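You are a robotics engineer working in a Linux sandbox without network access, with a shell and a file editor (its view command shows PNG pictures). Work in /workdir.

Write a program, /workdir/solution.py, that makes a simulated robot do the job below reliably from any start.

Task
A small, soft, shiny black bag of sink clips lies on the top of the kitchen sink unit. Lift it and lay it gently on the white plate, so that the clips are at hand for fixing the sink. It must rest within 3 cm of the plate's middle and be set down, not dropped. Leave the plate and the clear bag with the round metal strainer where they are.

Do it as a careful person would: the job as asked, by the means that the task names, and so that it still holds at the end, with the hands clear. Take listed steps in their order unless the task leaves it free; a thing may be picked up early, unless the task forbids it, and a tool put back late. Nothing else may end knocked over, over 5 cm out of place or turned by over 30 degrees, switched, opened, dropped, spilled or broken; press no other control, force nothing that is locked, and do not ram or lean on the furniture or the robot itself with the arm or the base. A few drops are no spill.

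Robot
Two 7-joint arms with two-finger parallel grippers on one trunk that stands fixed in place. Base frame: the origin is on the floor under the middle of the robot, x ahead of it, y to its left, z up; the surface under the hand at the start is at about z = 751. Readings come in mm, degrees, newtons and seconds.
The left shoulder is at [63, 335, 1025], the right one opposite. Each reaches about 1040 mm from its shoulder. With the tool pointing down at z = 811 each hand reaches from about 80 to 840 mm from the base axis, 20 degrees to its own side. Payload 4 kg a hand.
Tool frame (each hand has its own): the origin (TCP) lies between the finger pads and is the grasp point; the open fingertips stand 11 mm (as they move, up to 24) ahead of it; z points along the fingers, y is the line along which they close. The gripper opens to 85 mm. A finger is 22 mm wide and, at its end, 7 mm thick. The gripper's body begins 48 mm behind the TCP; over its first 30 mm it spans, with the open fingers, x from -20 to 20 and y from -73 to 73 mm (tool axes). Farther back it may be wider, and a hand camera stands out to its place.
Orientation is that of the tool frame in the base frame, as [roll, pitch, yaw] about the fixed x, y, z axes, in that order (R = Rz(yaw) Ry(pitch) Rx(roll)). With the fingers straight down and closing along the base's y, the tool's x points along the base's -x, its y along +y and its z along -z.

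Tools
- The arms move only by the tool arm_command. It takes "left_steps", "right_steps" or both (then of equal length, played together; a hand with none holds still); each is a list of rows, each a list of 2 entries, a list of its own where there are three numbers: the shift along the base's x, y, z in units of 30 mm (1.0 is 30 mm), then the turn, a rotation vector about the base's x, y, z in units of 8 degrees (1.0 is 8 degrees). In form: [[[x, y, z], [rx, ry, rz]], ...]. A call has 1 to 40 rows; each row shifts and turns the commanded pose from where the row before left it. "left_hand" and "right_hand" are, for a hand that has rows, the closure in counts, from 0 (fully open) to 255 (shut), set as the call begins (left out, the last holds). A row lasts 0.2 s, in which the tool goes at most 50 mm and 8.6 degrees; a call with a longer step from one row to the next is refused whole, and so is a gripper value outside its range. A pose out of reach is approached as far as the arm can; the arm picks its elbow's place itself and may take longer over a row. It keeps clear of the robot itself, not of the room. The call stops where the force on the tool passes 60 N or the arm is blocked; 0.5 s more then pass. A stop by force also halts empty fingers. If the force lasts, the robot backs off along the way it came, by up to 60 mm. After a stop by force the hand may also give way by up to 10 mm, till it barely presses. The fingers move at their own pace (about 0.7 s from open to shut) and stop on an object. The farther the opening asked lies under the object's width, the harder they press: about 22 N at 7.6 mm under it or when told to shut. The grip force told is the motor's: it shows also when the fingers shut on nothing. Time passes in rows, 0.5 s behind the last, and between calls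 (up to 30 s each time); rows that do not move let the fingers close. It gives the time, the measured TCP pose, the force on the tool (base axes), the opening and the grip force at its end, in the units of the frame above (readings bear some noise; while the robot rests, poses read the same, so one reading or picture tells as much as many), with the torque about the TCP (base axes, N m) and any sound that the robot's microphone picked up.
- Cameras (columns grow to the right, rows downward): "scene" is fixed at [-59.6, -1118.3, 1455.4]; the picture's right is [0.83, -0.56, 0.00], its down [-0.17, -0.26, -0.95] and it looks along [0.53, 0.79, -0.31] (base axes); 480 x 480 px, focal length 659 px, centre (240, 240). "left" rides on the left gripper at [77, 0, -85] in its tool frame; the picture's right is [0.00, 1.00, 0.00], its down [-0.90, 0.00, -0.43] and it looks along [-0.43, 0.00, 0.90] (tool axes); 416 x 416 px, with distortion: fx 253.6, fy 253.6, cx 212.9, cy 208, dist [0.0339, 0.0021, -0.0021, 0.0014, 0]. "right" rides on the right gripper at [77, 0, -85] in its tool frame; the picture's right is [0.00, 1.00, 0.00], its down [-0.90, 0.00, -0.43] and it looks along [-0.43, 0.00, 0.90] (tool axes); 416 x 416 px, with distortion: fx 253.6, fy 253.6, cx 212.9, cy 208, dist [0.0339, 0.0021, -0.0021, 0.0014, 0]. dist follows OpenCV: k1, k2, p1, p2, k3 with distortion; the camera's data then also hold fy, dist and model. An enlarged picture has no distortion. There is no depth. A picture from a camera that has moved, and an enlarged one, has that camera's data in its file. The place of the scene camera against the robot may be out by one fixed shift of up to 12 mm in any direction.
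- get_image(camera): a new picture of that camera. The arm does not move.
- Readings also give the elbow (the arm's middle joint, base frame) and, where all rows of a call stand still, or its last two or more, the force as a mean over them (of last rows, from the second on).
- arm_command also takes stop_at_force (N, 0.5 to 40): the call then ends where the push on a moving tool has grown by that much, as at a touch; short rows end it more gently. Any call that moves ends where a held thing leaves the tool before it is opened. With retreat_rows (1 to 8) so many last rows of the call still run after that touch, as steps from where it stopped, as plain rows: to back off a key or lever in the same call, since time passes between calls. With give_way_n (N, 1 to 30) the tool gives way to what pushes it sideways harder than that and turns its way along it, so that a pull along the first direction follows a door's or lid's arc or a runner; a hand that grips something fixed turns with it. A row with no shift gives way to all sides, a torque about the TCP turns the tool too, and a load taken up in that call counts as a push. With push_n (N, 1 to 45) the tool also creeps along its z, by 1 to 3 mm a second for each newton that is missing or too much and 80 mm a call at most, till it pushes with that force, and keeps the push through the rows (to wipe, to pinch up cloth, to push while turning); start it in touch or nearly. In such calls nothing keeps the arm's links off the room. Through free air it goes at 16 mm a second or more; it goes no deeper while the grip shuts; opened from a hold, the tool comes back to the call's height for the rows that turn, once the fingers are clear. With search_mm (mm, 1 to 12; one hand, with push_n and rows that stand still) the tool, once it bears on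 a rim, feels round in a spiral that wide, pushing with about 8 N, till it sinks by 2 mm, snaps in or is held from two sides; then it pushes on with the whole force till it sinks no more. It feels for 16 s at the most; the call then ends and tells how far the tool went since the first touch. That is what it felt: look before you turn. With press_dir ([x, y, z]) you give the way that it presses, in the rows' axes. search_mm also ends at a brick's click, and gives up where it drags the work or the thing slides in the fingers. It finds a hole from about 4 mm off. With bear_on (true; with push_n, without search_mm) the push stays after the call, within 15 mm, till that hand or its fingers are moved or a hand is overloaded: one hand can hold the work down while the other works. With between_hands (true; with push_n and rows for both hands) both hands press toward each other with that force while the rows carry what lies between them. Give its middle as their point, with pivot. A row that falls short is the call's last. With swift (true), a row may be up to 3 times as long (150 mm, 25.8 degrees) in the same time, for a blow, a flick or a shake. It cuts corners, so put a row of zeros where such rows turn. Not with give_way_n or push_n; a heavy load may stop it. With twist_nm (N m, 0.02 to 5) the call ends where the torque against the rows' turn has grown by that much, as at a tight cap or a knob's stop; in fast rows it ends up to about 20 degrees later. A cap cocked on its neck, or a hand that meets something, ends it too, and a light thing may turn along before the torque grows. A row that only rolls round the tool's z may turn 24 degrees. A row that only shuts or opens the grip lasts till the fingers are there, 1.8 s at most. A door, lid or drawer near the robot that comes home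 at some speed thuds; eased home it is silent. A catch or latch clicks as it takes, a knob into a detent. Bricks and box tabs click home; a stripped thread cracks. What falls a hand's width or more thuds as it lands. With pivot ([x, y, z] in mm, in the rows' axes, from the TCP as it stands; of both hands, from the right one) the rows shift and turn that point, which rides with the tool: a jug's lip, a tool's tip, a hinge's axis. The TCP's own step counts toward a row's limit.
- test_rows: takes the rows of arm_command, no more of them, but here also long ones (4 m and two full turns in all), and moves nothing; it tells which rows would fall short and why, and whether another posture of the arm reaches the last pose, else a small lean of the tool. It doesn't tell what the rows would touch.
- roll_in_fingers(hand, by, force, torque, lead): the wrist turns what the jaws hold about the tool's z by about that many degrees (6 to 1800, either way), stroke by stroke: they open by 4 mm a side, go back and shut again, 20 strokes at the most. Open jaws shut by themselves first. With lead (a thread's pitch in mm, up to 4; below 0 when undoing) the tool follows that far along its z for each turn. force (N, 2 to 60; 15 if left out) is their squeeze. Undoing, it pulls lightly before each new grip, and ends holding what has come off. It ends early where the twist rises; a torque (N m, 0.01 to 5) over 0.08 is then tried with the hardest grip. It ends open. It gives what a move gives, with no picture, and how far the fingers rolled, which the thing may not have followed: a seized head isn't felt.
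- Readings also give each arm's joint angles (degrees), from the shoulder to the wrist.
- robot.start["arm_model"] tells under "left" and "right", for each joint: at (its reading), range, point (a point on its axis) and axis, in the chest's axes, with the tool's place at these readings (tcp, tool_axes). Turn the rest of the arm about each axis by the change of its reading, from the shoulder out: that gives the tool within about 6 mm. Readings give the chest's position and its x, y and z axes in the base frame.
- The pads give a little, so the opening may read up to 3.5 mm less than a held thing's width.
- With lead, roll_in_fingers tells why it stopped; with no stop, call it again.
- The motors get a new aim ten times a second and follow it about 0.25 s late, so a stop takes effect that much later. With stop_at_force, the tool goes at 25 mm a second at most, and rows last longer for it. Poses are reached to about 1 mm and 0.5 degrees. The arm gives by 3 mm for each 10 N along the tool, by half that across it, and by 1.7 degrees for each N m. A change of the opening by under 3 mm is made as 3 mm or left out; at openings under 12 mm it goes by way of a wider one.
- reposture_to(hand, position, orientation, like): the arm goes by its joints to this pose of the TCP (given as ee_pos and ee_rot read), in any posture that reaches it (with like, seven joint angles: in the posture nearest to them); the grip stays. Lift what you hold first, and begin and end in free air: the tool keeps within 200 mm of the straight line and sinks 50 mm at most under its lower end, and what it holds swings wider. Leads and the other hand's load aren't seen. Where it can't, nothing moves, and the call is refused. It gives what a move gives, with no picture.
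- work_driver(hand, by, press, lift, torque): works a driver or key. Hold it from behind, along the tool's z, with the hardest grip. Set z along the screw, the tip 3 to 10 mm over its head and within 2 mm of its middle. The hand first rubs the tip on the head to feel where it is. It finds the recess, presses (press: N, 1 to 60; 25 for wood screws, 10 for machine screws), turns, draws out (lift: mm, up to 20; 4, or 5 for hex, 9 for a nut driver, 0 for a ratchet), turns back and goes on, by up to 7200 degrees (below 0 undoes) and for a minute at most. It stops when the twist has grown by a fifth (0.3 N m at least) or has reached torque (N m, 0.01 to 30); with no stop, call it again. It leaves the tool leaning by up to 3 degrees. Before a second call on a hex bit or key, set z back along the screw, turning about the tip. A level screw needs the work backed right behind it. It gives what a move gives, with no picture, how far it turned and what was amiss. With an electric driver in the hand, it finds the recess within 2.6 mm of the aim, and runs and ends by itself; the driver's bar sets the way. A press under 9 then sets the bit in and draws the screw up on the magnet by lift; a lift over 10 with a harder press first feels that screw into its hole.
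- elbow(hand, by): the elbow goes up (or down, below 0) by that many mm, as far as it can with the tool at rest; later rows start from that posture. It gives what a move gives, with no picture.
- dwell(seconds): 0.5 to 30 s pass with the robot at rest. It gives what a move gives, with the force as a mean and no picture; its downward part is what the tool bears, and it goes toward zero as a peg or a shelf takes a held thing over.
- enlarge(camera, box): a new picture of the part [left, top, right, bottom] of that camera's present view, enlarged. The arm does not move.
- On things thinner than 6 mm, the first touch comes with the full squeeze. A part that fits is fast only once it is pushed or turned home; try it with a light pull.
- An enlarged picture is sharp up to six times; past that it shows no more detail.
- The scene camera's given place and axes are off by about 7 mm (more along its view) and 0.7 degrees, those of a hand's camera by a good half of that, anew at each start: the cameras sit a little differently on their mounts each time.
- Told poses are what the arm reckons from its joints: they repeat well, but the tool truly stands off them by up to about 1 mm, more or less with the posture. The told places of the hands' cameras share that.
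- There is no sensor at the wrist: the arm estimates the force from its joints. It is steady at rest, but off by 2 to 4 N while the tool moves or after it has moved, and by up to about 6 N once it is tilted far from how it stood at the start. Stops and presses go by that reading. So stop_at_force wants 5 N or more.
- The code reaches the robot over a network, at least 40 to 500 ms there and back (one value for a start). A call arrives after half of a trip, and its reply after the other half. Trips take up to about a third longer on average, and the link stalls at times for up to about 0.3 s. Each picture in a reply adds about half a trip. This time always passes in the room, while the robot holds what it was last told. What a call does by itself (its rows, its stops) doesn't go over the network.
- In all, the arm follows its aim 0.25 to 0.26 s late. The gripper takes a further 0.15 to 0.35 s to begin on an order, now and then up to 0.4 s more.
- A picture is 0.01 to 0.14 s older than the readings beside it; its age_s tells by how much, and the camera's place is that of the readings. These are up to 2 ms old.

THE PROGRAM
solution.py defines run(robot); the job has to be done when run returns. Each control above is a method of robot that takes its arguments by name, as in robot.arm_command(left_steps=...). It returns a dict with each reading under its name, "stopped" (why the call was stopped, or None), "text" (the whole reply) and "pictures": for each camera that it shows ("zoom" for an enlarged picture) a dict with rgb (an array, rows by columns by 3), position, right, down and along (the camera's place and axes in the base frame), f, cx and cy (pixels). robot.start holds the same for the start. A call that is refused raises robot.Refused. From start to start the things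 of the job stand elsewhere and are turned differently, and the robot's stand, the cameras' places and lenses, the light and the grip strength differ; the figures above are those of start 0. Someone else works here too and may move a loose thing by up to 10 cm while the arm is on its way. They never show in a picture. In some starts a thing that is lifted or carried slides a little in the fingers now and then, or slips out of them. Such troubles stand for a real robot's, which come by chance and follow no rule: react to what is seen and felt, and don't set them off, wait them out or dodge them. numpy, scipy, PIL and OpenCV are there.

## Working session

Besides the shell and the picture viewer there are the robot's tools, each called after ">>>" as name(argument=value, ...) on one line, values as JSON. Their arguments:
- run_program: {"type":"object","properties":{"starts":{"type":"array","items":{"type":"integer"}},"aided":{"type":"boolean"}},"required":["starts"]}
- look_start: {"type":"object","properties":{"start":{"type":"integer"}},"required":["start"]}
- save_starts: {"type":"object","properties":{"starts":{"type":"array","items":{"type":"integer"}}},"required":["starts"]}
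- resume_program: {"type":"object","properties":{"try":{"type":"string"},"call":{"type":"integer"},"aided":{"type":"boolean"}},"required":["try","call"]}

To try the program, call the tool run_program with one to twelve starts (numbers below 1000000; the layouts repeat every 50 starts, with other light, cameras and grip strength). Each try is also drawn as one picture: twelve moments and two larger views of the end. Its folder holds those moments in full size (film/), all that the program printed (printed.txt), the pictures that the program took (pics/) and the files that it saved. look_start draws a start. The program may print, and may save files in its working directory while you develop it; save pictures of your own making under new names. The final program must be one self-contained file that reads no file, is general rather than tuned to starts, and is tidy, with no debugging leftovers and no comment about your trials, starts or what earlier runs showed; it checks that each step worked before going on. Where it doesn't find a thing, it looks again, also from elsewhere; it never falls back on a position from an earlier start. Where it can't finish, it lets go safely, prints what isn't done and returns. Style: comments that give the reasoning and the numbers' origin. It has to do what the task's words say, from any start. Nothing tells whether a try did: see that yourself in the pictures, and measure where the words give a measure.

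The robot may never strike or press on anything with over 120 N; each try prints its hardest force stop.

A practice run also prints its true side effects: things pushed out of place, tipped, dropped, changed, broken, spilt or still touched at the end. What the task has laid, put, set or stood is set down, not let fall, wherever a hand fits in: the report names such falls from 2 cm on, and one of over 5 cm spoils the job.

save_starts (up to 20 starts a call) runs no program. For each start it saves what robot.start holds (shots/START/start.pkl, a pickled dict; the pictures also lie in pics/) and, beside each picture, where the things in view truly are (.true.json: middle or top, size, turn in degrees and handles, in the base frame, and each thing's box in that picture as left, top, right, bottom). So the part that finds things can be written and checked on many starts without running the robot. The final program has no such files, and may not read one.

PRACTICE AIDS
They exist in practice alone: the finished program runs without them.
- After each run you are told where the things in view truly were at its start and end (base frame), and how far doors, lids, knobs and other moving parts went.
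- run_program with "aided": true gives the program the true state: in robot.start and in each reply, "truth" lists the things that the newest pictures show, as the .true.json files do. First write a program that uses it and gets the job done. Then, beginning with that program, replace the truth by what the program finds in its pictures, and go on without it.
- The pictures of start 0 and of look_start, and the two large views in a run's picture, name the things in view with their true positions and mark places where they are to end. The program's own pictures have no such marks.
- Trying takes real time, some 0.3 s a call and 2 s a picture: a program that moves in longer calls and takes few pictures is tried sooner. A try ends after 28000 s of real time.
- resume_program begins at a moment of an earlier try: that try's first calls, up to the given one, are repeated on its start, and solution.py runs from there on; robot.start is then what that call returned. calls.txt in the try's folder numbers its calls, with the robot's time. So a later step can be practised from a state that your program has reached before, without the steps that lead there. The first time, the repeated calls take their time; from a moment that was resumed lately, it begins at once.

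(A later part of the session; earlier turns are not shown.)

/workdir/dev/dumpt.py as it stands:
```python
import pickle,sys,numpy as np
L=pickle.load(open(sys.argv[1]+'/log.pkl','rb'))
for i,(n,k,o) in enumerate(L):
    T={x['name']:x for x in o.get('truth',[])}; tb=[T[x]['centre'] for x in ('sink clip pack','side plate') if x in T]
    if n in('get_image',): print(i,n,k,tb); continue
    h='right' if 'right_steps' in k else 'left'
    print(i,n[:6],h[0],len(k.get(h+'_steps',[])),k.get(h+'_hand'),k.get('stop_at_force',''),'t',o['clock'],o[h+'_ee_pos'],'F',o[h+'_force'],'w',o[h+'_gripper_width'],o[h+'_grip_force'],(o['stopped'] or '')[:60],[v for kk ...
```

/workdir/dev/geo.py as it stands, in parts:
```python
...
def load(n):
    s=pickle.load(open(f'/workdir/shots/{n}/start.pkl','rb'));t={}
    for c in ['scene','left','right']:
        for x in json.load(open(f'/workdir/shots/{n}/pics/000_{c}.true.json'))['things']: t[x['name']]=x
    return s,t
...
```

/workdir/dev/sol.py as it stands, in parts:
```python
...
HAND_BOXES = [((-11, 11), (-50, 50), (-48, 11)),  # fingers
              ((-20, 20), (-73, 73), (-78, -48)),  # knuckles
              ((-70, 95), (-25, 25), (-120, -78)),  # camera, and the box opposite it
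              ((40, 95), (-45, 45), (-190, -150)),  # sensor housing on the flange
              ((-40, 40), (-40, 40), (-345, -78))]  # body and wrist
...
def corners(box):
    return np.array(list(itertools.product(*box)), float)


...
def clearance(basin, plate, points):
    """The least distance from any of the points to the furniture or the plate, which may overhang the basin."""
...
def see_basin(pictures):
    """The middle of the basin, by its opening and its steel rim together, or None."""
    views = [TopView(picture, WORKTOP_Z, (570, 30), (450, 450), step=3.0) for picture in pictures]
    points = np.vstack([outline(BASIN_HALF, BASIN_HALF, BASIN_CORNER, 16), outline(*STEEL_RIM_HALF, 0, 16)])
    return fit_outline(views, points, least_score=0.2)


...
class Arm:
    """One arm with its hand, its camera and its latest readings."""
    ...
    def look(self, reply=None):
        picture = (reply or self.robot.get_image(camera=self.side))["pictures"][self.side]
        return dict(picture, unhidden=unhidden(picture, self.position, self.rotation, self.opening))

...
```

```bash
cd /workdir && python dev/dumpt.py runs/019_start1005 | cut -c1-260; cat runs/019_start1005/printed.txt; python dev/dumpt.py runs/019_start1018 | cut -c1-260; cat runs/019_start1018/printed.txt
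```

```text
0 start l 0 None  t 0.0 [350.1, 138.5, 1193.5] F [0.0, 0.0, 0.0] w 85.1 0.1   [[674.0, 347.0, 947.0], [665.0, -315.0, 927.0]]
1 arm_co r 4 0  t 2.5 [299.9, -310.0, 1180.4] F [-0.3, 1.9, -0.8] w 85.1 0.0   [[674.0, 347.0, 947.0], [665.0, -315.0, 927.0]]
2 get_image {'camera': 'right'} [[674.0, 347.0, 947.0], [665.0, -315.0, 927.0]]
3 arm_co r 7 0  t 5.5 [269.7, -548.9, 1190.6] F [-0.3, 0.7, 0.6] w 85.1 0.0   [[674.0, 347.0, 947.0], [665.0, -315.0, 927.0]]
4 arm_co l 3 0  t 6.9 [329.5, 180.4, 1110.4] F [0.7, -1.1, 0.2] w 85.1 0.1   [[674.0, 347.0, 947.0], [665.0, -315.0, 927.0]]
5 repost l 0 None  t 13.7 [519.6, 259.3, 1070.3] F [-2.2, -1.0, -2.0] w 85.1 0.1   [[674.0, 347.0, 947.0], [665.0, -315.0, 927.0]]
6 get_image {'camera': 'left'} [[674.0, 347.0, 947.0], [665.0, -315.0, 927.0]]
7 arm_co l 5 0  t 17.0 [673.6, 345.0, 1041.5] F [-2.5, 1.2, -1.3] w 85.1 0.1   [[674.0, 347.0, 947.0], [665.0, -315.0, 927.0]]
8 get_image {'camera': 'left'} [[674.0, 347.0, 947.0], [665.0, -315.0, 927.0]]
9 arm_co l 3 0  t 19.4 [677.6, 345.2, 999.4] F [-0.9, -3.0, 1.8] w 85.1 0.1   [[674.0, 347.0, 947.0], [665.0, -315.0, 927.0]]
10 arm_co l 11 0 10 t 22.5 [677.4, 344.3, 944.2] F [-4.1, -0.4, 2.2] w 85.1 0.2   [[673.0, 344.0, 941.0], [665.0, -315.0, 927.0]]
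11 arm_co l 5 140  t 24.3 [678.1, 344.3, 957.5] F [-3.4, 0.6, 3.3] w 40.9 13.2   [[681.0, 344.0, 950.0], [665.0, -315.0, 927.0]]
12 arm_co l 6 140  t 26.4 [677.3, 345.0, 1011.8] F [-3.1, -0.9, -3.1] w 40.3 11.0   [[682.0, 345.0, 1001.0], [665.0, -315.0, 927.0]]
13 arm_co l 4 140  t 28.0 [670.3, 248.2, 1011.6] F [-1.9, 1.1, -1.5] w 40.3 10.8   [[674.0, 248.0, 1001.0], [665.0, -315.0, 927.0]]
14 arm_co l 2 0  t 29.8 [667.1, 198.5, 1012.1] F [-2.1, 0.5, -1.1] w 84.8 0.1   [[655.0, 158.0, 776.0], [665.0, -315.0, 927.0]]
15 arm_co l 3 0  t 31.2 [667.0, 198.5, 1011.9] F [-2.1, 0.3, -1.3] w 84.8 0.0   [[655.0, 158.0, 776.0], [665.0, -315.0, 927.0]]
16 arm_co l 4 140  t 33.5 [667.0, 198.6, 1011.9] F [-2.1, 0.4, -1.3] w 38.3 0.0   [[655.0, 158.0, 776.0], [665.0, -315.0, 927.0]]
17 arm_co l 5 175  t 35.5 [667.0, 198.6, 1011.9] F [-1.9, 0.2, -1.2] w 26.4 0.0   [[655.0, 158.0, 776.0], [665.0, -315.0, 927.0]]
18 arm_co l 5 210  t 37.8 [667.0, 198.6, 1011.9] F [-1.9, 0.2, -1.1] w 14.5 0.1   [[655.0, 158.0, 776.0], [665.0, -315.0, 927.0]]
19 arm_co l 5 0  t 40.4 [667.0, 198.7, 1011.9] F [-2.0, 0.4, -1.3] w 85.1 0.1   [[655.0, 158.0, 776.0], [665.0, -315.0, 927.0]]
20 arm_co l 3 0  t 41.9 [666.6, 199.3, 1041.4] F [-1.8, -1.9, -1.5] w 85.1 0.0   [[655.0, 158.0, 776.0], [665.0, -315.0, 927.0]]
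21 get_image {'camera': 'left'} [[655.0, 158.0, 776.0], [665.0, -315.0, 927.0]]
22 arm_co l 10 0  t 46.0 [668.6, 170.0, 1011.8] F [-2.2, -0.3, 0.3] w 85.1 0.1   [[655.0, 158.0, 776.0], [665.0, -315.0, 927.0]]
23 arm_co l 28 0 15 t 52.4 [669.0, 169.8, 874.2] F [-0.9, -0.3, 1.4] w 85.1 0.1   [[655.0, 158.0, 776.0], [665.0, -315.0, 927.0]]
24 get_image {'camera': 'left'} [[655.0, 158.0, 776.0], [665.0, -315.0, 927.0]]
25 arm_co l 4 0  t 55.5 [668.3, 169.1, 1010.1] F [-0.5, 1.6, 1.8] w 85.1 0.0   [[655.0, 158.0, 776.0], [665.0, -315.0, 927.0]]
26 arm_co l 3 0  t 57.0 [665.9, 186.6, 1009.4] F [-0.5, -0.8, -0.5] w 85.1 0.0   [[655.0, 158.0, 776.0], [665.0, -315.0, 927.0]]
27 arm_co l 28 0 15 t 64.2 [666.3, 187.0, 872.7] F [-1.6, -0.8, 0.4] w 85.1 0.2   [[655.0, 158.0, 776.0], [665.0, -315.0, 927.0]]
28 arm_co l 3 0  t 65.6 [665.8, 187.3, 831.4] F [-2.4, 0.9, 1.1] w 85.1 0.1   [[656.0, 158.0, 777.0], [665.0, -315.0, 927.0]]
29 arm_co l 11 0 10 t 68.7 [666.6, 186.8, 777.5] F [-1.4, 0.3, 4.0] w 85.1 0.2   [[655.0, 157.0, 775.0], [665.0, -315.0, 927.0]]
30 arm_co l 5 140  t 70.6 [666.1, 187.0, 786.6] F [-0.6, 0.0, 3.8] w 37.3 1.9   [[644.0, 160.0, 778.0], [665.0, -315.0, 927.0]]
31 arm_co l 5 175  t 73.0 [665.9, 186.8, 788.0] F [-1.2, -0.3, 4.8] w 26.7 4.2   [[644.0, 160.0, 779.0], [665.0, -315.0, 927.0]]
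32 arm_co l 23 175  t 74.6 [666.2, 186.7, 828.4] F [-1.7, 0.3, -0.7] w 26.1 0.0 stopped in row 5 (left hand): the held thing left the tool;   [[641.0, 159.0, 778.0], [665.0, -315.0, 927.0]]
33 arm_co l 5 210  t 76.9 [666.2, 186.7, 828.5] F [-1.7, 0.4, -0.7] w 14.9 0.0   [[641.0, 159.0, 778.0], [665.0, -315.0, 927.0]]
34 arm_co l 5 0  t 79.9 [666.2, 186.7, 828.6] F [-1.7, 0.5, -0.8] w 85.1 0.1   [[641.0, 159.0, 778.0], [665.0, -315.0, 927.0]]
35 arm_co l 15 0  t 83.7 [666.0, 186.9, 1040.9] F [-0.9, 0.1, -1.0] w 85.1 0.1   [[641.0, 159.0, 778.0], [665.0, -315.0, 927.0]]
36 get_image {'camera': 'left'} [[641.0, 159.0, 778.0], [665.0, -315.0, 927.0]]
37 arm_co l 4 0  t 86.5 [659.2, 173.0, 1011.1] F [-2.6, -0.9, 1.2] w 85.1 0.1   [[641.0, 159.0, 778.0], [665.0, -315.0, 927.0]]
38 arm_co l 28 0 15 t 92.9 [660.1, 172.3, 873.7] F [-1.8, 1.0, 2.6] w 85.1 0.1   [[641.0, 159.0, 778.0], [665.0, -315.0, 927.0]]
39 get_image {'camera': 'left'} [[641.0, 159.0, 778.0], [665.0, -315.0, 927.0]]
40 arm_co l 3 0  t 95.1 [659.3, 179.0, 831.6] F [0.6, -0.4, 0.5] w 85.1 0.0   [[641.0, 159.0, 778.0], [665.0, -315.0, 927.0]]
41 arm_co l 11 0 10 t 98.3 [662.4, 172.6, 791.9] F [-1.8, 0.6, 1.1] w 85.1 0.1 stopped in row 11 (left hand): the arm was blocked (forearm   [[646.0, 156.0, 778.0], [665.0, -315.0, 927.0]]
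42 arm_co l 5 140  t 100.8 [662.4, 173.0, 802.5] F [-1.7, -0.3, -0.6] w 41.6 0.8   [[649.0, 149.0, 778.0], [665.0, -315.0, 927.0]]
43 arm_co l 5 175  t 102.8 [662.4, 172.9, 802.5] F [-1.8, -0.5, -0.8] w 25.7 0.9   [[647.0, 146.0, 777.0], [665.0, -315.0, 927.0]]
44 arm_co l 5 210  t 105.1 [662.4, 172.8, 802.9] F [-1.7, -0.7, 0.1] w 12.9 0.9   [[648.0, 146.0, 778.0], [665.0, -315.0, 927.0]]
45 arm_co l 5 0  t 108.1 [662.3, 172.7, 802.1] F [-1.7, -0.7, -0.7] w 85.1 0.0   [[648.0, 144.0, 778.0], [665.0, -315.0, 927.0]]
46 arm_co l 17 0  t 112.4 [662.4, 173.4, 1041.7] F [-2.1, 0.4, 0.3] w 85.1 0.1   [[648.0, 145.0, 778.0], [665.0, -315.0, 927.0]]
47 get_image {'camera': 'left'} [[648.0, 145.0, 778.0], [665.0, -315.0, 927.0]]
48 arm_co l 7 0  t 115.7 [666.2, 160.4, 1011.8] F [-2.4, 0.0, 0.3] w 85.1 0.0   [[648.0, 145.0, 778.0], [665.0, -315.0, 927.0]]
49 arm_co l 28 0 15 t 122.3 [666.4, 159.9, 874.6] F [-2.6, -1.2, 0.9] w 85.1 0.0   [[648.0, 145.0, 778.0], [665.0, -315.0, 927.0]]
50 get_image {'camera': 'left'} [[648.0, 145.0, 778.0], [665.0, -315.0, 927.0]]
51 arm_co l 3 0  t 124.5 [667.8, 154.4, 832.9] F [-1.7, 0.4, 0.6] w 85.1 0.0   [[648.0, 145.0, 778.0], [665.0, -315.0, 927.0]]
52 arm_co l 11 0 10 t 127.5 [667.9, 154.1, 777.4] F [-2.1, 0.4, 0.4] w 85.1 0.1   [[652.0, 148.0, 777.0], [665.0, -315.0, 927.0]]
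53 arm_co l 5 140  t 129.5 [667.7, 153.2, 793.1] F [-3.9, -0.8, 7.6] w 41.2 23.0   [[658.0, 153.0, 786.0], [665.0, -315.0, 927.0]]
54 arm_co l 23 140  t 135.0 [667.7, 154.6, 1010.5] F [-0.6, 0.1, -4.4] w 40.3 14.4   [[659.0, 154.0, 999.0], [665.0, -315.0, 927.0]]
55 arm_co l 18 140  t 139.4 [630.0, -286.9, 1010.4] F [-1.8, -0.7, -2.0] w 39.9 12.9   [[625.0, -281.0, 998.0], [665.0, -315.0, 927.0]]
56 get_image {'camera': 'left'} [[624.0, -281.0, 998.0], [665.0, -315.0, 927.0]]
57 arm_co l 2 140  t 141.3 [666.6, -314.4, 1010.2] F [-1.0, -1.7, -1.9] w 39.9 12.5   [[661.0, -308.0, 998.0], [665.0, -315.0, 927.0]]
58 arm_co l 15 140 5 t 144.7 [666.0, -314.5, 970.8] F [-2.2, -1.4, 0.1] w 39.9 13.0 stopped in row 13 (left hand): the force on the tool changed  [[660.0, -308.0, 959.0], [665.0, -315.0, 927.0]]
59 arm_co l 5 0  t 147.4 [665.8, -314.1, 967.1] F [-0.3, -1.9, 0.0] w 85.1 0.0   [[654.0, -304.0, 950.0], [665.0, -315.0, 927.0]]
60 arm_co l 9 0  t 150.0 [666.0, -313.7, 1047.1] F [-1.8, -0.2, 0.6] w 85.1 0.0   [[654.0, -304.0, 950.0], [665.0, -315.0, 927.0]]
61 get_image {'camera': 'left'} [[654.0, -304.0, 950.0], [665.0, -315.0, 927.0]]
62 arm_co l 3 0  t 152.6 [598.0, -240.3, 1077.0] F [-1.3, 0.3, 0.7] w 85.1 0.0   [[654.0, -304.0, 950.0], [665.0, -315.0, 927.0]]
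fault slip 0.19
Looking for the bag again: it is not in the fingers.
Looking for the bag again: it is not in the fingers.
Looking for the bag again: it is not in the fingers.
Done: the bag lies 12 mm from the plate's middle.
0 start l 0 None  t 0.0 [433.3, 154.0, 1133.6] F [0.0, 0.0, 0.0] w 85.1 0.1   [[774.0, 347.0, 947.0], [561.0, -301.0, 927.0]]
1 arm_co r 5 0  t 2.2 [300.0, -304.0, 1179.9] F [-0.5, 1.9, -0.9] w 85.1 0.0   [[774.0, 347.0, 947.0], [561.0, -301.0, 927.0]]
2 get_image {'camera': 'right'} [[774.0, 347.0, 947.0], [561.0, -301.0, 927.0]]
3 arm_co r 7 0  t 4.6 [269.3, -549.7, 1189.8] F [-0.5, 1.6, 0.0] w 85.1 0.0   [[774.0, 347.0, 947.0], [561.0, -301.0, 927.0]]
4 arm_co l 3 0  t 6.0 [329.6, 179.9, 1109.5] F [0.9, -0.3, 0.2] w 85.1 0.1   [[774.0, 347.0, 947.0], [561.0, -301.0, 927.0]]
5 repost l 0 None  t 13.9 [519.8, 260.1, 1070.0] F [0.8, 0.9, -1.6] w 85.1 0.0   [[774.0, 347.0, 947.0], [561.0, -301.0, 927.0]]
6 get_image {'camera': 'left'} [[774.0, 347.0, 947.0], [561.0, -301.0, 927.0]]
7 arm_co l 7 0  t 17.0 [768.4, 353.5, 1042.1] F [0.3, 0.5, 0.0] w 85.1 0.1   [[774.0, 347.0, 947.0], [561.0, -301.0, 927.0]]
8 get_image {'camera': 'left'} [[774.0, 347.0, 947.0], [561.0, -301.0, 927.0]]
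9 arm_co l 3 0  t 19.0 [773.5, 346.2, 999.5] F [0.3, 0.4, -1.9] w 85.1 0.1   [[774.0, 347.0, 947.0], [561.0, -301.0, 927.0]]
10 arm_co l 11 0 10 t 21.8 [774.0, 345.7, 945.1] F [1.3, 0.7, -1.2] w 85.1 0.1   [[772.0, 345.0, 941.0], [561.0, -301.0, 927.0]]
11 arm_co l 5 140  t 23.5 [773.2, 346.8, 958.4] F [0.5, 0.3, 2.1] w 41.2 12.6   [[777.0, 348.0, 950.0], [561.0, -301.0, 927.0]]
12 arm_co l 6 140  t 25.4 [773.0, 345.9, 1011.9] F [0.6, 0.5, -4.3] w 40.5 10.4   [[777.0, 347.0, 1000.0], [561.0, -301.0, 927.0]]
13 arm_co l 2 140  t 26.4 [754.5, 301.9, 1011.9] F [-0.1, 1.0, -2.9] w 40.5 10.0   [[758.0, 303.0, 1001.0], [561.0, -301.0, 927.0]]
14 arm_co l 2 0  t 27.5 [737.6, 256.7, 1012.3] F [1.1, 1.8, -1.4] w 85.1 0.0   [[734.0, 215.0, 874.0], [561.0, -301.0, 927.0]]
15 arm_co l 3 0  t 28.8 [737.7, 256.6, 1011.8] F [1.3, 1.8, -1.4] w 85.1 0.0   [[731.0, 192.0, 772.0], [561.0, -301.0, 927.0]]
16 arm_co l 4 140  t 31.1 [737.1, 256.5, 1012.0] F [1.3, 1.6, -0.9] w 39.1 0.0   [[731.0, 192.0, 772.0], [561.0, -301.0, 927.0]]
17 arm_co l 5 175  t 33.3 [737.1, 256.5, 1012.0] F [1.3, 1.5, -1.0] w 27.2 0.0   [[731.0, 192.0, 772.0], [561.0, -301.0, 927.0]]
18 arm_co l 5 210  t 35.4 [737.1, 256.4, 1012.0] F [1.3, 1.5, -0.9] w 15.2 0.2   [[731.0, 192.0, 772.0], [561.0, -301.0, 927.0]]
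19 arm_co l 5 0  t 37.9 [737.0, 256.7, 1012.1] F [1.2, 1.6, -0.8] w 85.1 0.1   [[731.0, 192.0, 772.0], [561.0, -301.0, 927.0]]
20 arm_co l 2 0  t 38.9 [736.8, 256.3, 1041.9] F [-0.4, 0.5, -1.9] w 85.1 0.0   [[731.0, 192.0, 772.0], [561.0, -301.0, 927.0]]
21 get_image {'camera': 'left'} [[731.0, 192.0, 772.0], [561.0, -301.0, 927.0]]
22 arm_co l 2 0  t 40.6 [770.4, 326.8, 1047.2] F [0.5, -0.7, -0.8] w 85.1 0.0   [[731.0, 192.0, 772.0], [561.0, -301.0, 927.0]]
23 get_image {'camera': 'left'} [[731.0, 192.0, 772.0], [561.0, -301.0, 927.0]]
24 arm_co l 5 0  t 43.1 [569.7, 325.7, 1046.5] F [1.2, 1.3, -1.5] w 85.1 0.0   [[731.0, 192.0, 772.0], [561.0, -301.0, 927.0]]
25 get_image {'camera': 'left'} [[731.0, 192.0, 772.0], [561.0, -301.0, 927.0]]
26 arm_co l 6 0  t 45.6 [728.0, 182.0, 1011.2] F [-0.2, 1.2, -1.3] w 85.1 0.1   [[731.0, 192.0, 772.0], [561.0, -301.0, 927.0]]
27 arm_co l 28 0 15 t 51.8 [728.2, 182.4, 874.4] F [0.3, 1.7, 0.2] w 85.1 0.0   [[731.0, 192.0, 772.0], [561.0, -301.0, 927.0]]
28 get_image {'camera': 'left'} [[731.0, 192.0, 772.0], [561.0, -301.0, 927.0]]
29 arm_co l 4 0  t 53.9 [727.3, 181.8, 1011.3] F [1.1, 1.4, -1.7] w 85.1 0.0   [[731.0, 192.0, 772.0], [561.0, -301.0, 927.0]]
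30 arm_co l 4 0  t 55.5 [733.7, 192.7, 1011.7] F [1.6, 0.4, -2.4] w 85.1 0.1   [[731.0, 192.0, 772.0], [561.0, -301.0, 927.0]]
31 arm_co l 28 0 15 t 61.7 [733.7, 193.6, 873.9] F [1.1, 1.6, -0.5] w 85.1 0.1   [[731.0, 192.0, 772.0], [561.0, -301.0, 927.0]]
32 arm_co l 3 0  t 63.0 [733.0, 190.6, 832.5] F [1.7, -2.9, 0.3] w 85.1 0.1   [[731.0, 192.0, 772.0], [561.0, -301.0, 927.0]]
33 arm_co l 11 0 10 t 64.0 [732.1, 190.7, 830.2] F [0.8, -2.9, -3.0] w 85.1 0.0 stopped in row 2 (left hand): the force on the tool changed   [[731.0, 192.0, 772.0], [561.0, -301.0, 927.0]]
34 arm_co l 15 0  t 67.7 [733.8, 192.4, 1044.0] F [0.9, 0.5, -2.7] w 85.1 0.2   [[731.0, 191.0, 773.0], [561.0, -301.0, 927.0]]
35 get_image {'camera': 'left'} [[731.0, 191.0, 773.0], [561.0, -301.0, 927.0]]
36 arm_co l 7 0  t 70.6 [733.0, 198.3, 1013.0] F [0.6, 0.3, -1.1] w 85.1 0.2   [[731.0, 191.0, 773.0], [561.0, -301.0, 927.0]]
37 arm_co l 28 0 15 t 76.8 [732.8, 197.3, 876.0] F [0.9, 0.5, 0.0] w 85.1 0.0   [[731.0, 191.0, 773.0], [561.0, -301.0, 927.0]]
38 get_image {'camera': 'left'} [[731.0, 191.0, 773.0], [561.0, -301.0, 927.0]]
39 arm_co l 4 0  t 78.7 [731.9, 197.0, 1012.8] F [0.9, -0.5, -1.1] w 85.1 0.1   [[731.0, 191.0, 773.0], [561.0, -301.0, 927.0]]
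40 arm_co l 9 0  t 81.1 [728.4, 189.0, 1011.6] F [1.5, 0.5, -1.8] w 85.1 0.0   [[731.0, 191.0, 773.0], [561.0, -301.0, 927.0]]
41 arm_co l 28 0 15 t 87.4 [728.5, 188.9, 875.2] F [1.2, -0.3, -0.3] w 85.1 0.1   [[731.0, 191.0, 773.0], [561.0, -301.0, 927.0]]
42 arm_co l 3 0  t 88.6 [729.0, 189.2, 850.5] F [-1.8, -3.4, 24.3] w 85.7 0.0   [[731.0, 191.0, 773.0], [561.0, -301.0, 927.0]]
43 arm_co l 13 0  t 91.9 [728.5, 188.5, 1024.7] F [0.3, 0.3, -3.2] w 85.1 0.0   [[731.0, 191.0, 773.0], [561.0, -301.0, 927.0]]
44 arm_co l 11 0  t 96.8 [330.2, 180.3, 1109.4] F [1.8, 0.2, -1.2] w 85.1 0.3   [[731.0, 191.0, 773.0], [561.0, -301.0, 927.0]]
45 repost l 0 None  t 103.5 [519.4, 259.6, 1070.1] F [1.0, -0.1, -1.7] w 85.1 0.1   [[731.0, 191.0, 773.0], [561.0, -301.0, 927.0]]
46 get_image {'camera': 'left'} [[731.0, 191.0, 773.0], [561.0, -301.0, 927.0]]
47 arm_co l 9 0  t 107.0 [734.6, 201.5, 1010.7] F [0.6, -0.4, -0.5] w 85.1 0.2   [[731.0, 191.0, 773.0], [561.0, -301.0, 927.0]]
48 arm_co l 28 0 15 t 113.2 [735.1, 201.4, 874.5] F [-0.2, 0.6, -1.0] w 85.1 0.0   [[731.0, 191.0, 773.0], [561.0, -301.0, 927.0]]
49 get_image {'camera': 'left'} [[731.0, 191.0, 773.0], [561.0, -301.0, 927.0]]
50 arm_co l 4 0  t 115.1 [734.5, 201.6, 1011.1] F [1.3, 0.0, -1.6] w 85.1 0.0   [[731.0, 191.0, 773.0], [561.0, -301.0, 927.0]]
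51 arm_co l 6 0  t 117.0 [730.6, 189.4, 1010.2] F [1.1, 1.2, -1.9] w 85.1 0.0   [[731.0, 191.0, 773.0], [561.0, -301.0, 927.0]]
52 arm_co l 28 0 15 t 123.2 [730.9, 190.0, 872.7] F [1.3, 0.9, -0.5] w 85.1 0.1   [[731.0, 191.0, 773.0], [561.0, -301.0, 927.0]]
53 arm_co l 3 0  t 124.5 [731.0, 188.5, 831.9] F [1.6, -2.6, 1.4] w 85.1 0.0   [[731.0, 191.0, 773.0], [561.0, -301.0, 927.0]]
54 arm_co l 11 0 10 t 126.0 [729.6, 188.7, 818.5] F [0.2, -2.6, -1.6] w 85.1 0.1 stopped in row 4 (left hand): the force on the tool changed   [[731.0, 191.0, 772.0], [561.0, -301.0, 927.0]]
55 arm_co l 15 0  t 129.6 [730.9, 190.1, 1043.4] F [1.1, 0.4, -1.3] w 85.1 0.1   [[731.0, 192.0, 773.0], [561.0, -301.0, 927.0]]
56 get_image {'camera': 'left'} [[731.0, 192.0, 773.0], [561.0, -301.0, 927.0]]
57 arm_co l 2 0  t 131.4 [731.7, 195.0, 1013.2] F [0.0, 1.4, -1.7] w 85.1 0.0   [[731.0, 192.0, 773.0], [561.0, -301.0, 927.0]]
58 arm_co l 28 0 15 t 137.6 [732.1, 194.6, 875.8] F [1.6, 0.2, -0.2] w 85.1 0.1   [[731.0, 192.0, 773.0], [561.0, -301.0, 927.0]]
59 get_image {'camera': 'left'} [[731.0, 192.0, 773.0], [561.0, -301.0, 927.0]]
60 arm_co l 4 0  t 139.4 [731.3, 194.7, 1012.1] F [1.6, 0.9, -2.8] w 85.1 0.1   [[731.0, 192.0, 773.0], [561.0, -301.0, 927.0]]
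61 arm_co l 7 0  t 141.8 [733.3, 197.1, 1012.5] F [0.8, -0.4, -2.8] w 85.1 0.0   [[731.0, 192.0, 773.0], [561.0, -301.0, 927.0]]
62 arm_co l 28 0 15 t 148.0 [732.8, 197.1, 874.3] F [1.9, 1.1, -0.4] w 85.1 0.1   [[731.0, 192.0, 773.0], [561.0, -301.0, 927.0]]
63 arm_co l 3 0  t 149.3 [733.2, 197.1, 832.4] F [1.5, 0.9, -0.3] w 85.1 0.1   [[731.0, 192.0, 773.0], [561.0, -301.0, 927.0]]
64 arm_co l 11 0 10 t 152.1 [732.9, 196.9, 777.0] F [1.2, 0.5, -0.2] w 85.1 0.0   [[733.0, 192.0, 772.0], [561.0, -301.0, 927.0]]
65 arm_co l 5 140  t 154.1 [733.8, 196.9, 793.0] F [1.1, 1.0, 3.8] w 41.6 19.5   [[738.0, 194.0, 780.0], [561.0, -301.0, 927.0]]
66 arm_co l 23 140  t 159.3 [732.7, 197.6, 1011.2] F [0.8, 0.5, -2.7] w 41.6 13.9   [[737.0, 196.0, 995.0], [561.0, -301.0, 927.0]]
67 arm_co l 20 140  t 164.0 [531.2, -256.9, 1010.9] F [0.8, 2.0, -3.6] w 41.6 12.6   [[531.0, -259.0, 994.0], [561.0, -301.0, 927.0]]
68 get_image {'camera': 'left'} [[530.0, -259.0, 994.0], [561.0, -301.0, 927.0]]
69 arm_co l 3 140  t 165.7 [564.6, -300.6, 1010.7] F [-0.6, 1.3, -1.0] w 41.6 12.7   [[564.0, -303.0, 994.0], [561.0, -301.0, 927.0]]
70 arm_co l 15 140 5 t 169.0 [564.9, -300.8, 970.5] F [-0.2, 0.1, 1.3] w 41.6 13.0 stopped in row 13 (left hand): the force on the tool changed  [[565.0, -303.0, 955.0], [561.0, -301.0, 927.0]]
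71 arm_co l 5 0  t 171.2 [565.0, -300.4, 964.9] F [0.0, 0.7, -0.1] w 85.1 0.0   [[566.0, -303.0, 944.0], [561.0, -301.0, 927.0]]
72 arm_co l 9 0  t 173.7 [565.0, -300.5, 1045.1] F [-0.2, 1.8, -0.6] w 85.1 0.0   [[566.0, -303.0, 944.0], [561.0, -301.0, 927.0]]
73 get_image {'camera': 'left'} [[566.0, -303.0, 944.0], [561.0, -301.0, 927.0]]
74 arm_co l 3 0  t 175.7 [502.7, -221.6, 1073.7] F [0.7, 1.3, -0.8] w 85.1 0.1   [[566.0, -303.0, 944.0], [561.0, -301.0, 927.0]]
fault slip 0.1
Looking for the bag again: it is not in the fingers.
Looking for the bag again: the fingers didn't get round it.
Beginning again: the left hand didn't get to [727. 187. 834.].
Looking for the bag again: the fingers didn't get round it.
Done: the bag lies 5 mm from the plate's middle.
```

```bash
cd /workdir && cat dev/kin.py; python - <<'E'
import pickle
L=pickle.load(open('runs/019_start1005/log.pkl','rb'))
for i,(n,k,o) in enumerate(L):
    if 'left_ee_pos' in o and n!='get_image' and i>22: print(i,o['left_ee_pos'],o['left_ee_rot'],o['left_joint angles'] if 'left_joint angles' in o else [kk for kk in o if 'joint' in kk],o['left_elbow'],o.get('stopped'))
E
```

```text
import numpy as np,pickle
from scipy.spatial.transform import Rotation as Rot
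from scipy.optimize import least_squares
M=pickle.load(open('/workdir/shots/0/start.pkl','rb'))['arm_model']
def fk(q,h='left'):
    m=M[h]; R=np.eye(3); t=np.zeros(3); pts=[]
    for a,a0,p,ax in zip(q,m['at'],m['point'],m['axis']):
        p=np.array(p); pts.append(R@p+t); r=Rot.from_rotvec(np.array(ax)/np.linalg.norm(ax)*(a-a0),degrees=True).as_matrix()
        t=t+R@(p-r@p); R=R@r
    o=np.array([0,0,1025.])
    return np.array(pts)+o,R@m['tcp']+t+o,R@np.array(m['tool_axes']).T
def ik(p,R,q0,ey,h='left'):
    def f(q):
        P,t,A=fk(q,h); return np.r_[t-p,300*Rot.from_matrix(A@R.as_matrix().T).as_rotvec(),.3*(P[3][1]-ey)]
    return least_squares(f,q0).x
23 [669.0, 169.8, 874.2] [180.0, -43.8, 60.3] [64.1, 87.1, 101.6, 68.9, -55.6, 76.4, -56.0] [254.9, -43.1, 1040.0] None
25 [668.3, 169.1, 1010.1] [180.0, -43.8, 60.3] [61.5, 75.1, 106.0, 59.6, -48.1, 85.9, -53.4] [267.0, -22.1, 1126.9] None
26 [665.9, 186.6, 1009.4] [-179.7, -43.9, 39.8] [69.8, 70.8, 103.3, 82.5, -54.6, 64.5, -24.4] [210.0, -39.9, 1157.2] None
27 [666.3, 187.0, 872.7] [-179.8, -43.8, 39.8] [70.9, 82.0, 94.8, 90.9, -65.3, 53.7, -24.2] [208.1, -61.1, 1077.0] None
28 [665.8, 187.3, 831.4] [-179.8, -43.9, 39.8] [71.0, 85.7, 92.1, 91.9, -68.7, 51.0, -24.6] [207.9, -63.0, 1050.0] None
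29 [666.6, 186.8, 777.5] [180.0, -43.9, 40.0] [70.8, 90.4, 88.4, 91.9, -72.8, 47.5, -26.0] [209.1, -63.9, 1016.1] None
30 [666.1, 187.0, 786.6] [179.9, -44.0, 40.3] [70.9, 89.6, 88.9, 92.0, -71.8, 47.9, -26.2] [207.9, -64.0, 1022.1] None
31 [665.9, 186.8, 788.0] [179.7, -43.9, 40.4] [70.9, 89.3, 88.9, 92.1, -71.8, 48.0, -26.1] [208.9, -64.0, 1024.1] None
32 [666.2, 186.7, 828.4] [179.8, -43.9, 40.3] [71.0, 85.9, 91.9, 91.9, -69.0, 50.7, -25.0] [208.0, -63.0, 1047.9] stopped in row 5 (left hand): the held thing left the tool; the commanded pose is now the measured one
33 [666.2, 186.7, 828.5] [179.8, -43.9, 40.3] [71.0, 86.0, 91.9, 91.9, -68.9, 50.7, -25.1] [208.0, -63.0, 1047.9] None
34 [666.2, 186.7, 828.6] [179.8, -43.9, 40.3] [71.0, 86.0, 91.9, 91.9, -68.9, 50.7, -25.1] [208.0, -63.0, 1047.9] None
35 [666.0, 186.9, 1040.9] [179.9, -43.9, 40.3] [69.2, 68.5, 105.3, 79.5, -53.0, 67.5, -24.7] [211.9, -32.9, 1172.9] None
37 [659.2, 173.0, 1011.1] [179.8, -44.3, 64.9] [60.7, 76.0, 107.4, 57.7, -47.7, 89.6, -57.3] [273.0, -20.0, 1121.1] None
38 [660.1, 172.3, 873.7] [179.9, -44.1, 65.3] [63.3, 87.4, 101.8, 66.3, -53.8, 80.1, -61.5] [260.9, -40.1, 1037.9] None
40 [659.3, 179.0, 831.6] [179.8, -44.2, 65.3] [63.7, 91.4, 100.7, 68.7, -56.7, 77.3, -61.9] [257.9, -41.1, 1008.9] None
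41 [662.4, 172.6, 791.9] [178.0, -43.0, 66.6] [63.8, 94.0, 98.6, 68.7, -59.3, 74.8, -64.6] [255.8, -41.0, 989.2] stopped in row 11 (left hand): the arm was blocked (forearm on something outside); the commanded pose is now the measured one
42 [662.4, 173.0, 802.5] [177.9, -43.1, 66.6] [63.8, 93.0, 98.8, 68.9, -58.6, 75.1, -64.1] [257.0, -41.0, 996.0] None
43 [662.4, 172.9, 802.5] [177.9, -43.1, 66.6] [63.8, 93.0, 98.8, 68.9, -58.6, 75.1, -64.1] [257.0, -41.0, 996.0] None
44 [662.4, 172.8, 802.9] [177.9, -43.1, 66.6] [63.8, 93.0, 98.8, 68.9, -58.6, 75.1, -64.1] [257.1, -40.9, 997.0] None
45 [662.3, 172.7, 802.1] [177.9, -43.0, 66.6] [63.8, 93.0, 98.7, 68.9, -58.7, 75.0, -64.1] [257.3, -41.0, 995.9] None
46 [662.4, 173.4, 1041.7] [177.9, -43.0, 66.7] [59.1, 72.2, 106.8, 54.1, -46.5, 91.7, -58.2] [277.9, -9.0, 1148.0] None
48 [666.2, 160.4, 1011.8] [-179.9, -43.9, 10.1] [73.0, 47.2, 81.4, 98.8, -57.2, 34.4, 13.1] [161.9, 33.9, 1305.9] None
49 [666.4, 159.9, 874.6] [180.0, -43.9, 10.1] [60.9, 48.9, 53.0, 107.0, -83.8, 9.1, 38.2] [222.1, 54.1, 1298.1] None
51 [667.8, 154.4, 832.9] [180.0, -43.9, 10.2] [63.1, 57.3, 57.1, 107.2, -106.0, 14.3, 53.9] [228.9, 15.1, 1248.1] None
52 [667.9, 154.1, 777.4] [180.0, -43.9, 10.2] [64.9, 68.4, 61.1, 107.3, -120.2, 21.7, 59.5] [235.0, -22.0, 1175.1] None
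53 [667.7, 153.2, 793.1] [179.9, -44.2, 9.9] [65.0, 66.1, 61.2, 107.7, -118.0, 21.0, 59.2] [231.1, -17.2, 1189.9] None
54 [667.7, 154.6, 1010.5] [179.9, -44.2, 9.8] [73.2, 47.6, 81.2, 98.6, -57.7, 34.2, 13.1] [160.9, 31.2, 1304.1] None
55 [630.0, -286.9, 1010.4] [-179.7, -44.0, -47.8] [66.7, 55.2, 52.8, 54.8, -61.8, 45.6, 31.0] [205.0, 13.0, 1261.0] None
57 [666.6, -314.4, 1010.2] [-179.7, -44.0, -47.2] [60.2, 62.2, 54.2, 36.5, -59.7, 51.7, 20.3] [252.8, 9.0, 1216.0] None
58 [666.0, -314.5, 970.8] [-179.8, -44.0, -47.2] [61.7, 63.7, 53.3, 42.0, -62.7, 47.0, 24.7] [247.0, 0.1, 1207.0] stopped in row 13 (left hand): the force on the tool changed by as much as was asked; the commanded pose now lies on the row's line, as far along as the tool got
59 [665.8, -314.1, 967.1] [-179.8, -44.0, -47.2] [61.7, 63.7, 53.0, 42.5, -62.9, 46.4, 25.2] [247.2, -0.9, 1205.9] None
60 [666.0, -313.7, 1047.1] [-179.8, -44.0, -47.1] [58.3, 61.2, 55.1, 30.3, -57.8, 56.7, 16.0] [262.0, 19.0, 1223.1] None
62 [598.0, -240.3, 1077.0] [-179.8, -44.2, -47.2] [71.2, 45.1, 55.6, 63.8, -57.9, 47.7, 32.8] [164.9, 46.8, 1317.9] None
```

```bash
cd /workdir && python - <<'E'
import pickle,sys
sys.path.insert(0,'dev')
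from sol import *
L=pickle.load(open('runs/019_start1018/log.pkl','rb'))
print([ (t['name'],t.get('centre'),t.get('size')) for t in L[0][2]['truth']])
st=L[0][2]
class R: start=st
a,b=Arm(R,'left'),Arm(R,'right')
basin=see_basin([a.look(st),b.look(st)]); print(basin)
for i in (27,31,32,33,37,41,42,48,52,53,54,58,62,63,64):
    o=L[i][2]; p=np.array(o['left_ee_pos']); r=Rotation.from_euler('xyz',o['left_ee_rot'],degrees=True)
    cl=[round(clearance(basin,np.array([561,-301]),p+r.apply(corners((x,y,np.linspace(*z,1+(z[1]-z[0])//5)))))) for x,y,z in HAND_BOXES]
    print(i,p,o['left_ee_rot'],o['left_force'],o['left_moment'],o['left_elbow'],cl,(o['stopped'] or '')[:70])
E
```

```text
[('sink clip pack', [774.0, 347.0, 947.0], None), ('side plate', [561.0, -301.0, 927.0], [200.0, 197.0, 20.0]), ('strainer kit bag', [520.0, 370.0, 935.0], None), ('bagged sink strainer', [520.0, 370.0, 928.0], [76.0, 72.0, 19.0])]
[660.  36.]
27 [728.2 182.4 874.4] [-171.5, -29.0, -2.3] [0.3, 1.7, 0.2] [-0.07, -0.02, 0.0] [291.9, 45.9, 1231.0] [24, 9, 58, 112, 45] 
31 [733.7 193.6 873.9] [-179.8, -49.9, 24.6] [1.1, 1.6, -0.5] [-0.11, 0.12, -0.29] [240.9, -25.2, 1159.9] [13, 8, 80, 84, 42] 
32 [733.  190.6 832.5] [-179.2, -49.9, 24.3] [1.7, -2.9, 0.3] [0.09, 0.07, 0.29] [248.0, -28.9, 1138.0] [16, 12, 45, 65, 46] 
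33 [732.1 190.7 830.2] [-179.6, -49.8, 24.7] [0.8, -2.9, -3.0] [0.01, -0.06, 0.1] [248.0, -29.0, 1138.8] [15, 11, 44, 65, 46] stopped in row 2 (left hand): the force on the tool changed by as much
37 [732.8 197.3 876. ] [171.3, -29.0, 82.1] [0.9, 0.5, 0.0] [0.08, 0.05, 0.11] [353.8, 40.1, 1107.0] [36, 50, 69, 102, 53] 
41 [728.5 188.9 875.2] [-171.7, -29.3, 7.9] [1.2, -0.3, -0.3] [0.04, 0.01, 0.14] [293.2, 23.1, 1193.9] [17, 11, 70, 113, 50] 
42 [729.  189.2 850.5] [-168.8, -29.4, 7.0] [-1.8, -3.4, 24.3] [1.64, 0.88, 0.48] [296.1, 15.0, 1173.1] [17, 9, 54, 89, 46] 
48 [735.1 201.4 874.5] [-179.8, -35.0, 64.9] [-0.2, 0.6, -1.0] [0.0, 0.07, 0.16] [348.1, 32.0, 1097.0] [22, 36, 76, 103, 51] 
52 [730.9 190.  872.7] [-179.6, -40.0, 25.1] [1.3, 0.9, -0.5] [-0.04, 0.1, 0.03] [264.1, -4.9, 1176.9] [16, 9, 77, 97, 41] 
53 [731.  188.5 831.9] [-179.1, -40.1, 25.0] [1.6, -2.6, 1.4] [0.41, 0.33, 0.15] [270.0, -11.0, 1151.9] [18, 11, 39, 59, 43] 
54 [729.6 188.7 818.5] [-179.1, -39.9, 25.2] [0.2, -2.6, -1.6] [0.07, 0.02, 0.19] [273.0, -12.1, 1146.1] [18, 11, 38, 59, 43] stopped in row 4 (left hand): the force on the tool changed by as much
58 [732.1 194.6 875.8] [179.3, -50.0, 24.8] [1.6, 0.2, -0.2] [-0.1, 0.08, -0.19] [241.0, -20.9, 1170.9] [11, 6, 82, 85, 40] 
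62 [732.8 197.1 874.3] [170.8, -28.9, 82.1] [1.9, 1.1, -0.4] [-0.17, 0.11, 0.22] [352.0, 37.0, 1105.0] [36, 50, 67, 100, 53] 
63 [733.2 197.1 832.4] [170.8, -28.9, 82.1] [1.5, 0.9, -0.3] [-0.02, 0.2, 0.17] [350.9, 31.0, 1079.0] [36, 50, 25, 84, 53] 
64 [732.9 196.9 777. ] [170.8, -28.9, 82.1] [1.2, 0.5, -0.2] [0.14, 0.1, 0.22] [351.0, 26.9, 1050.1] [4, 48, 9, 37, 53] 
```

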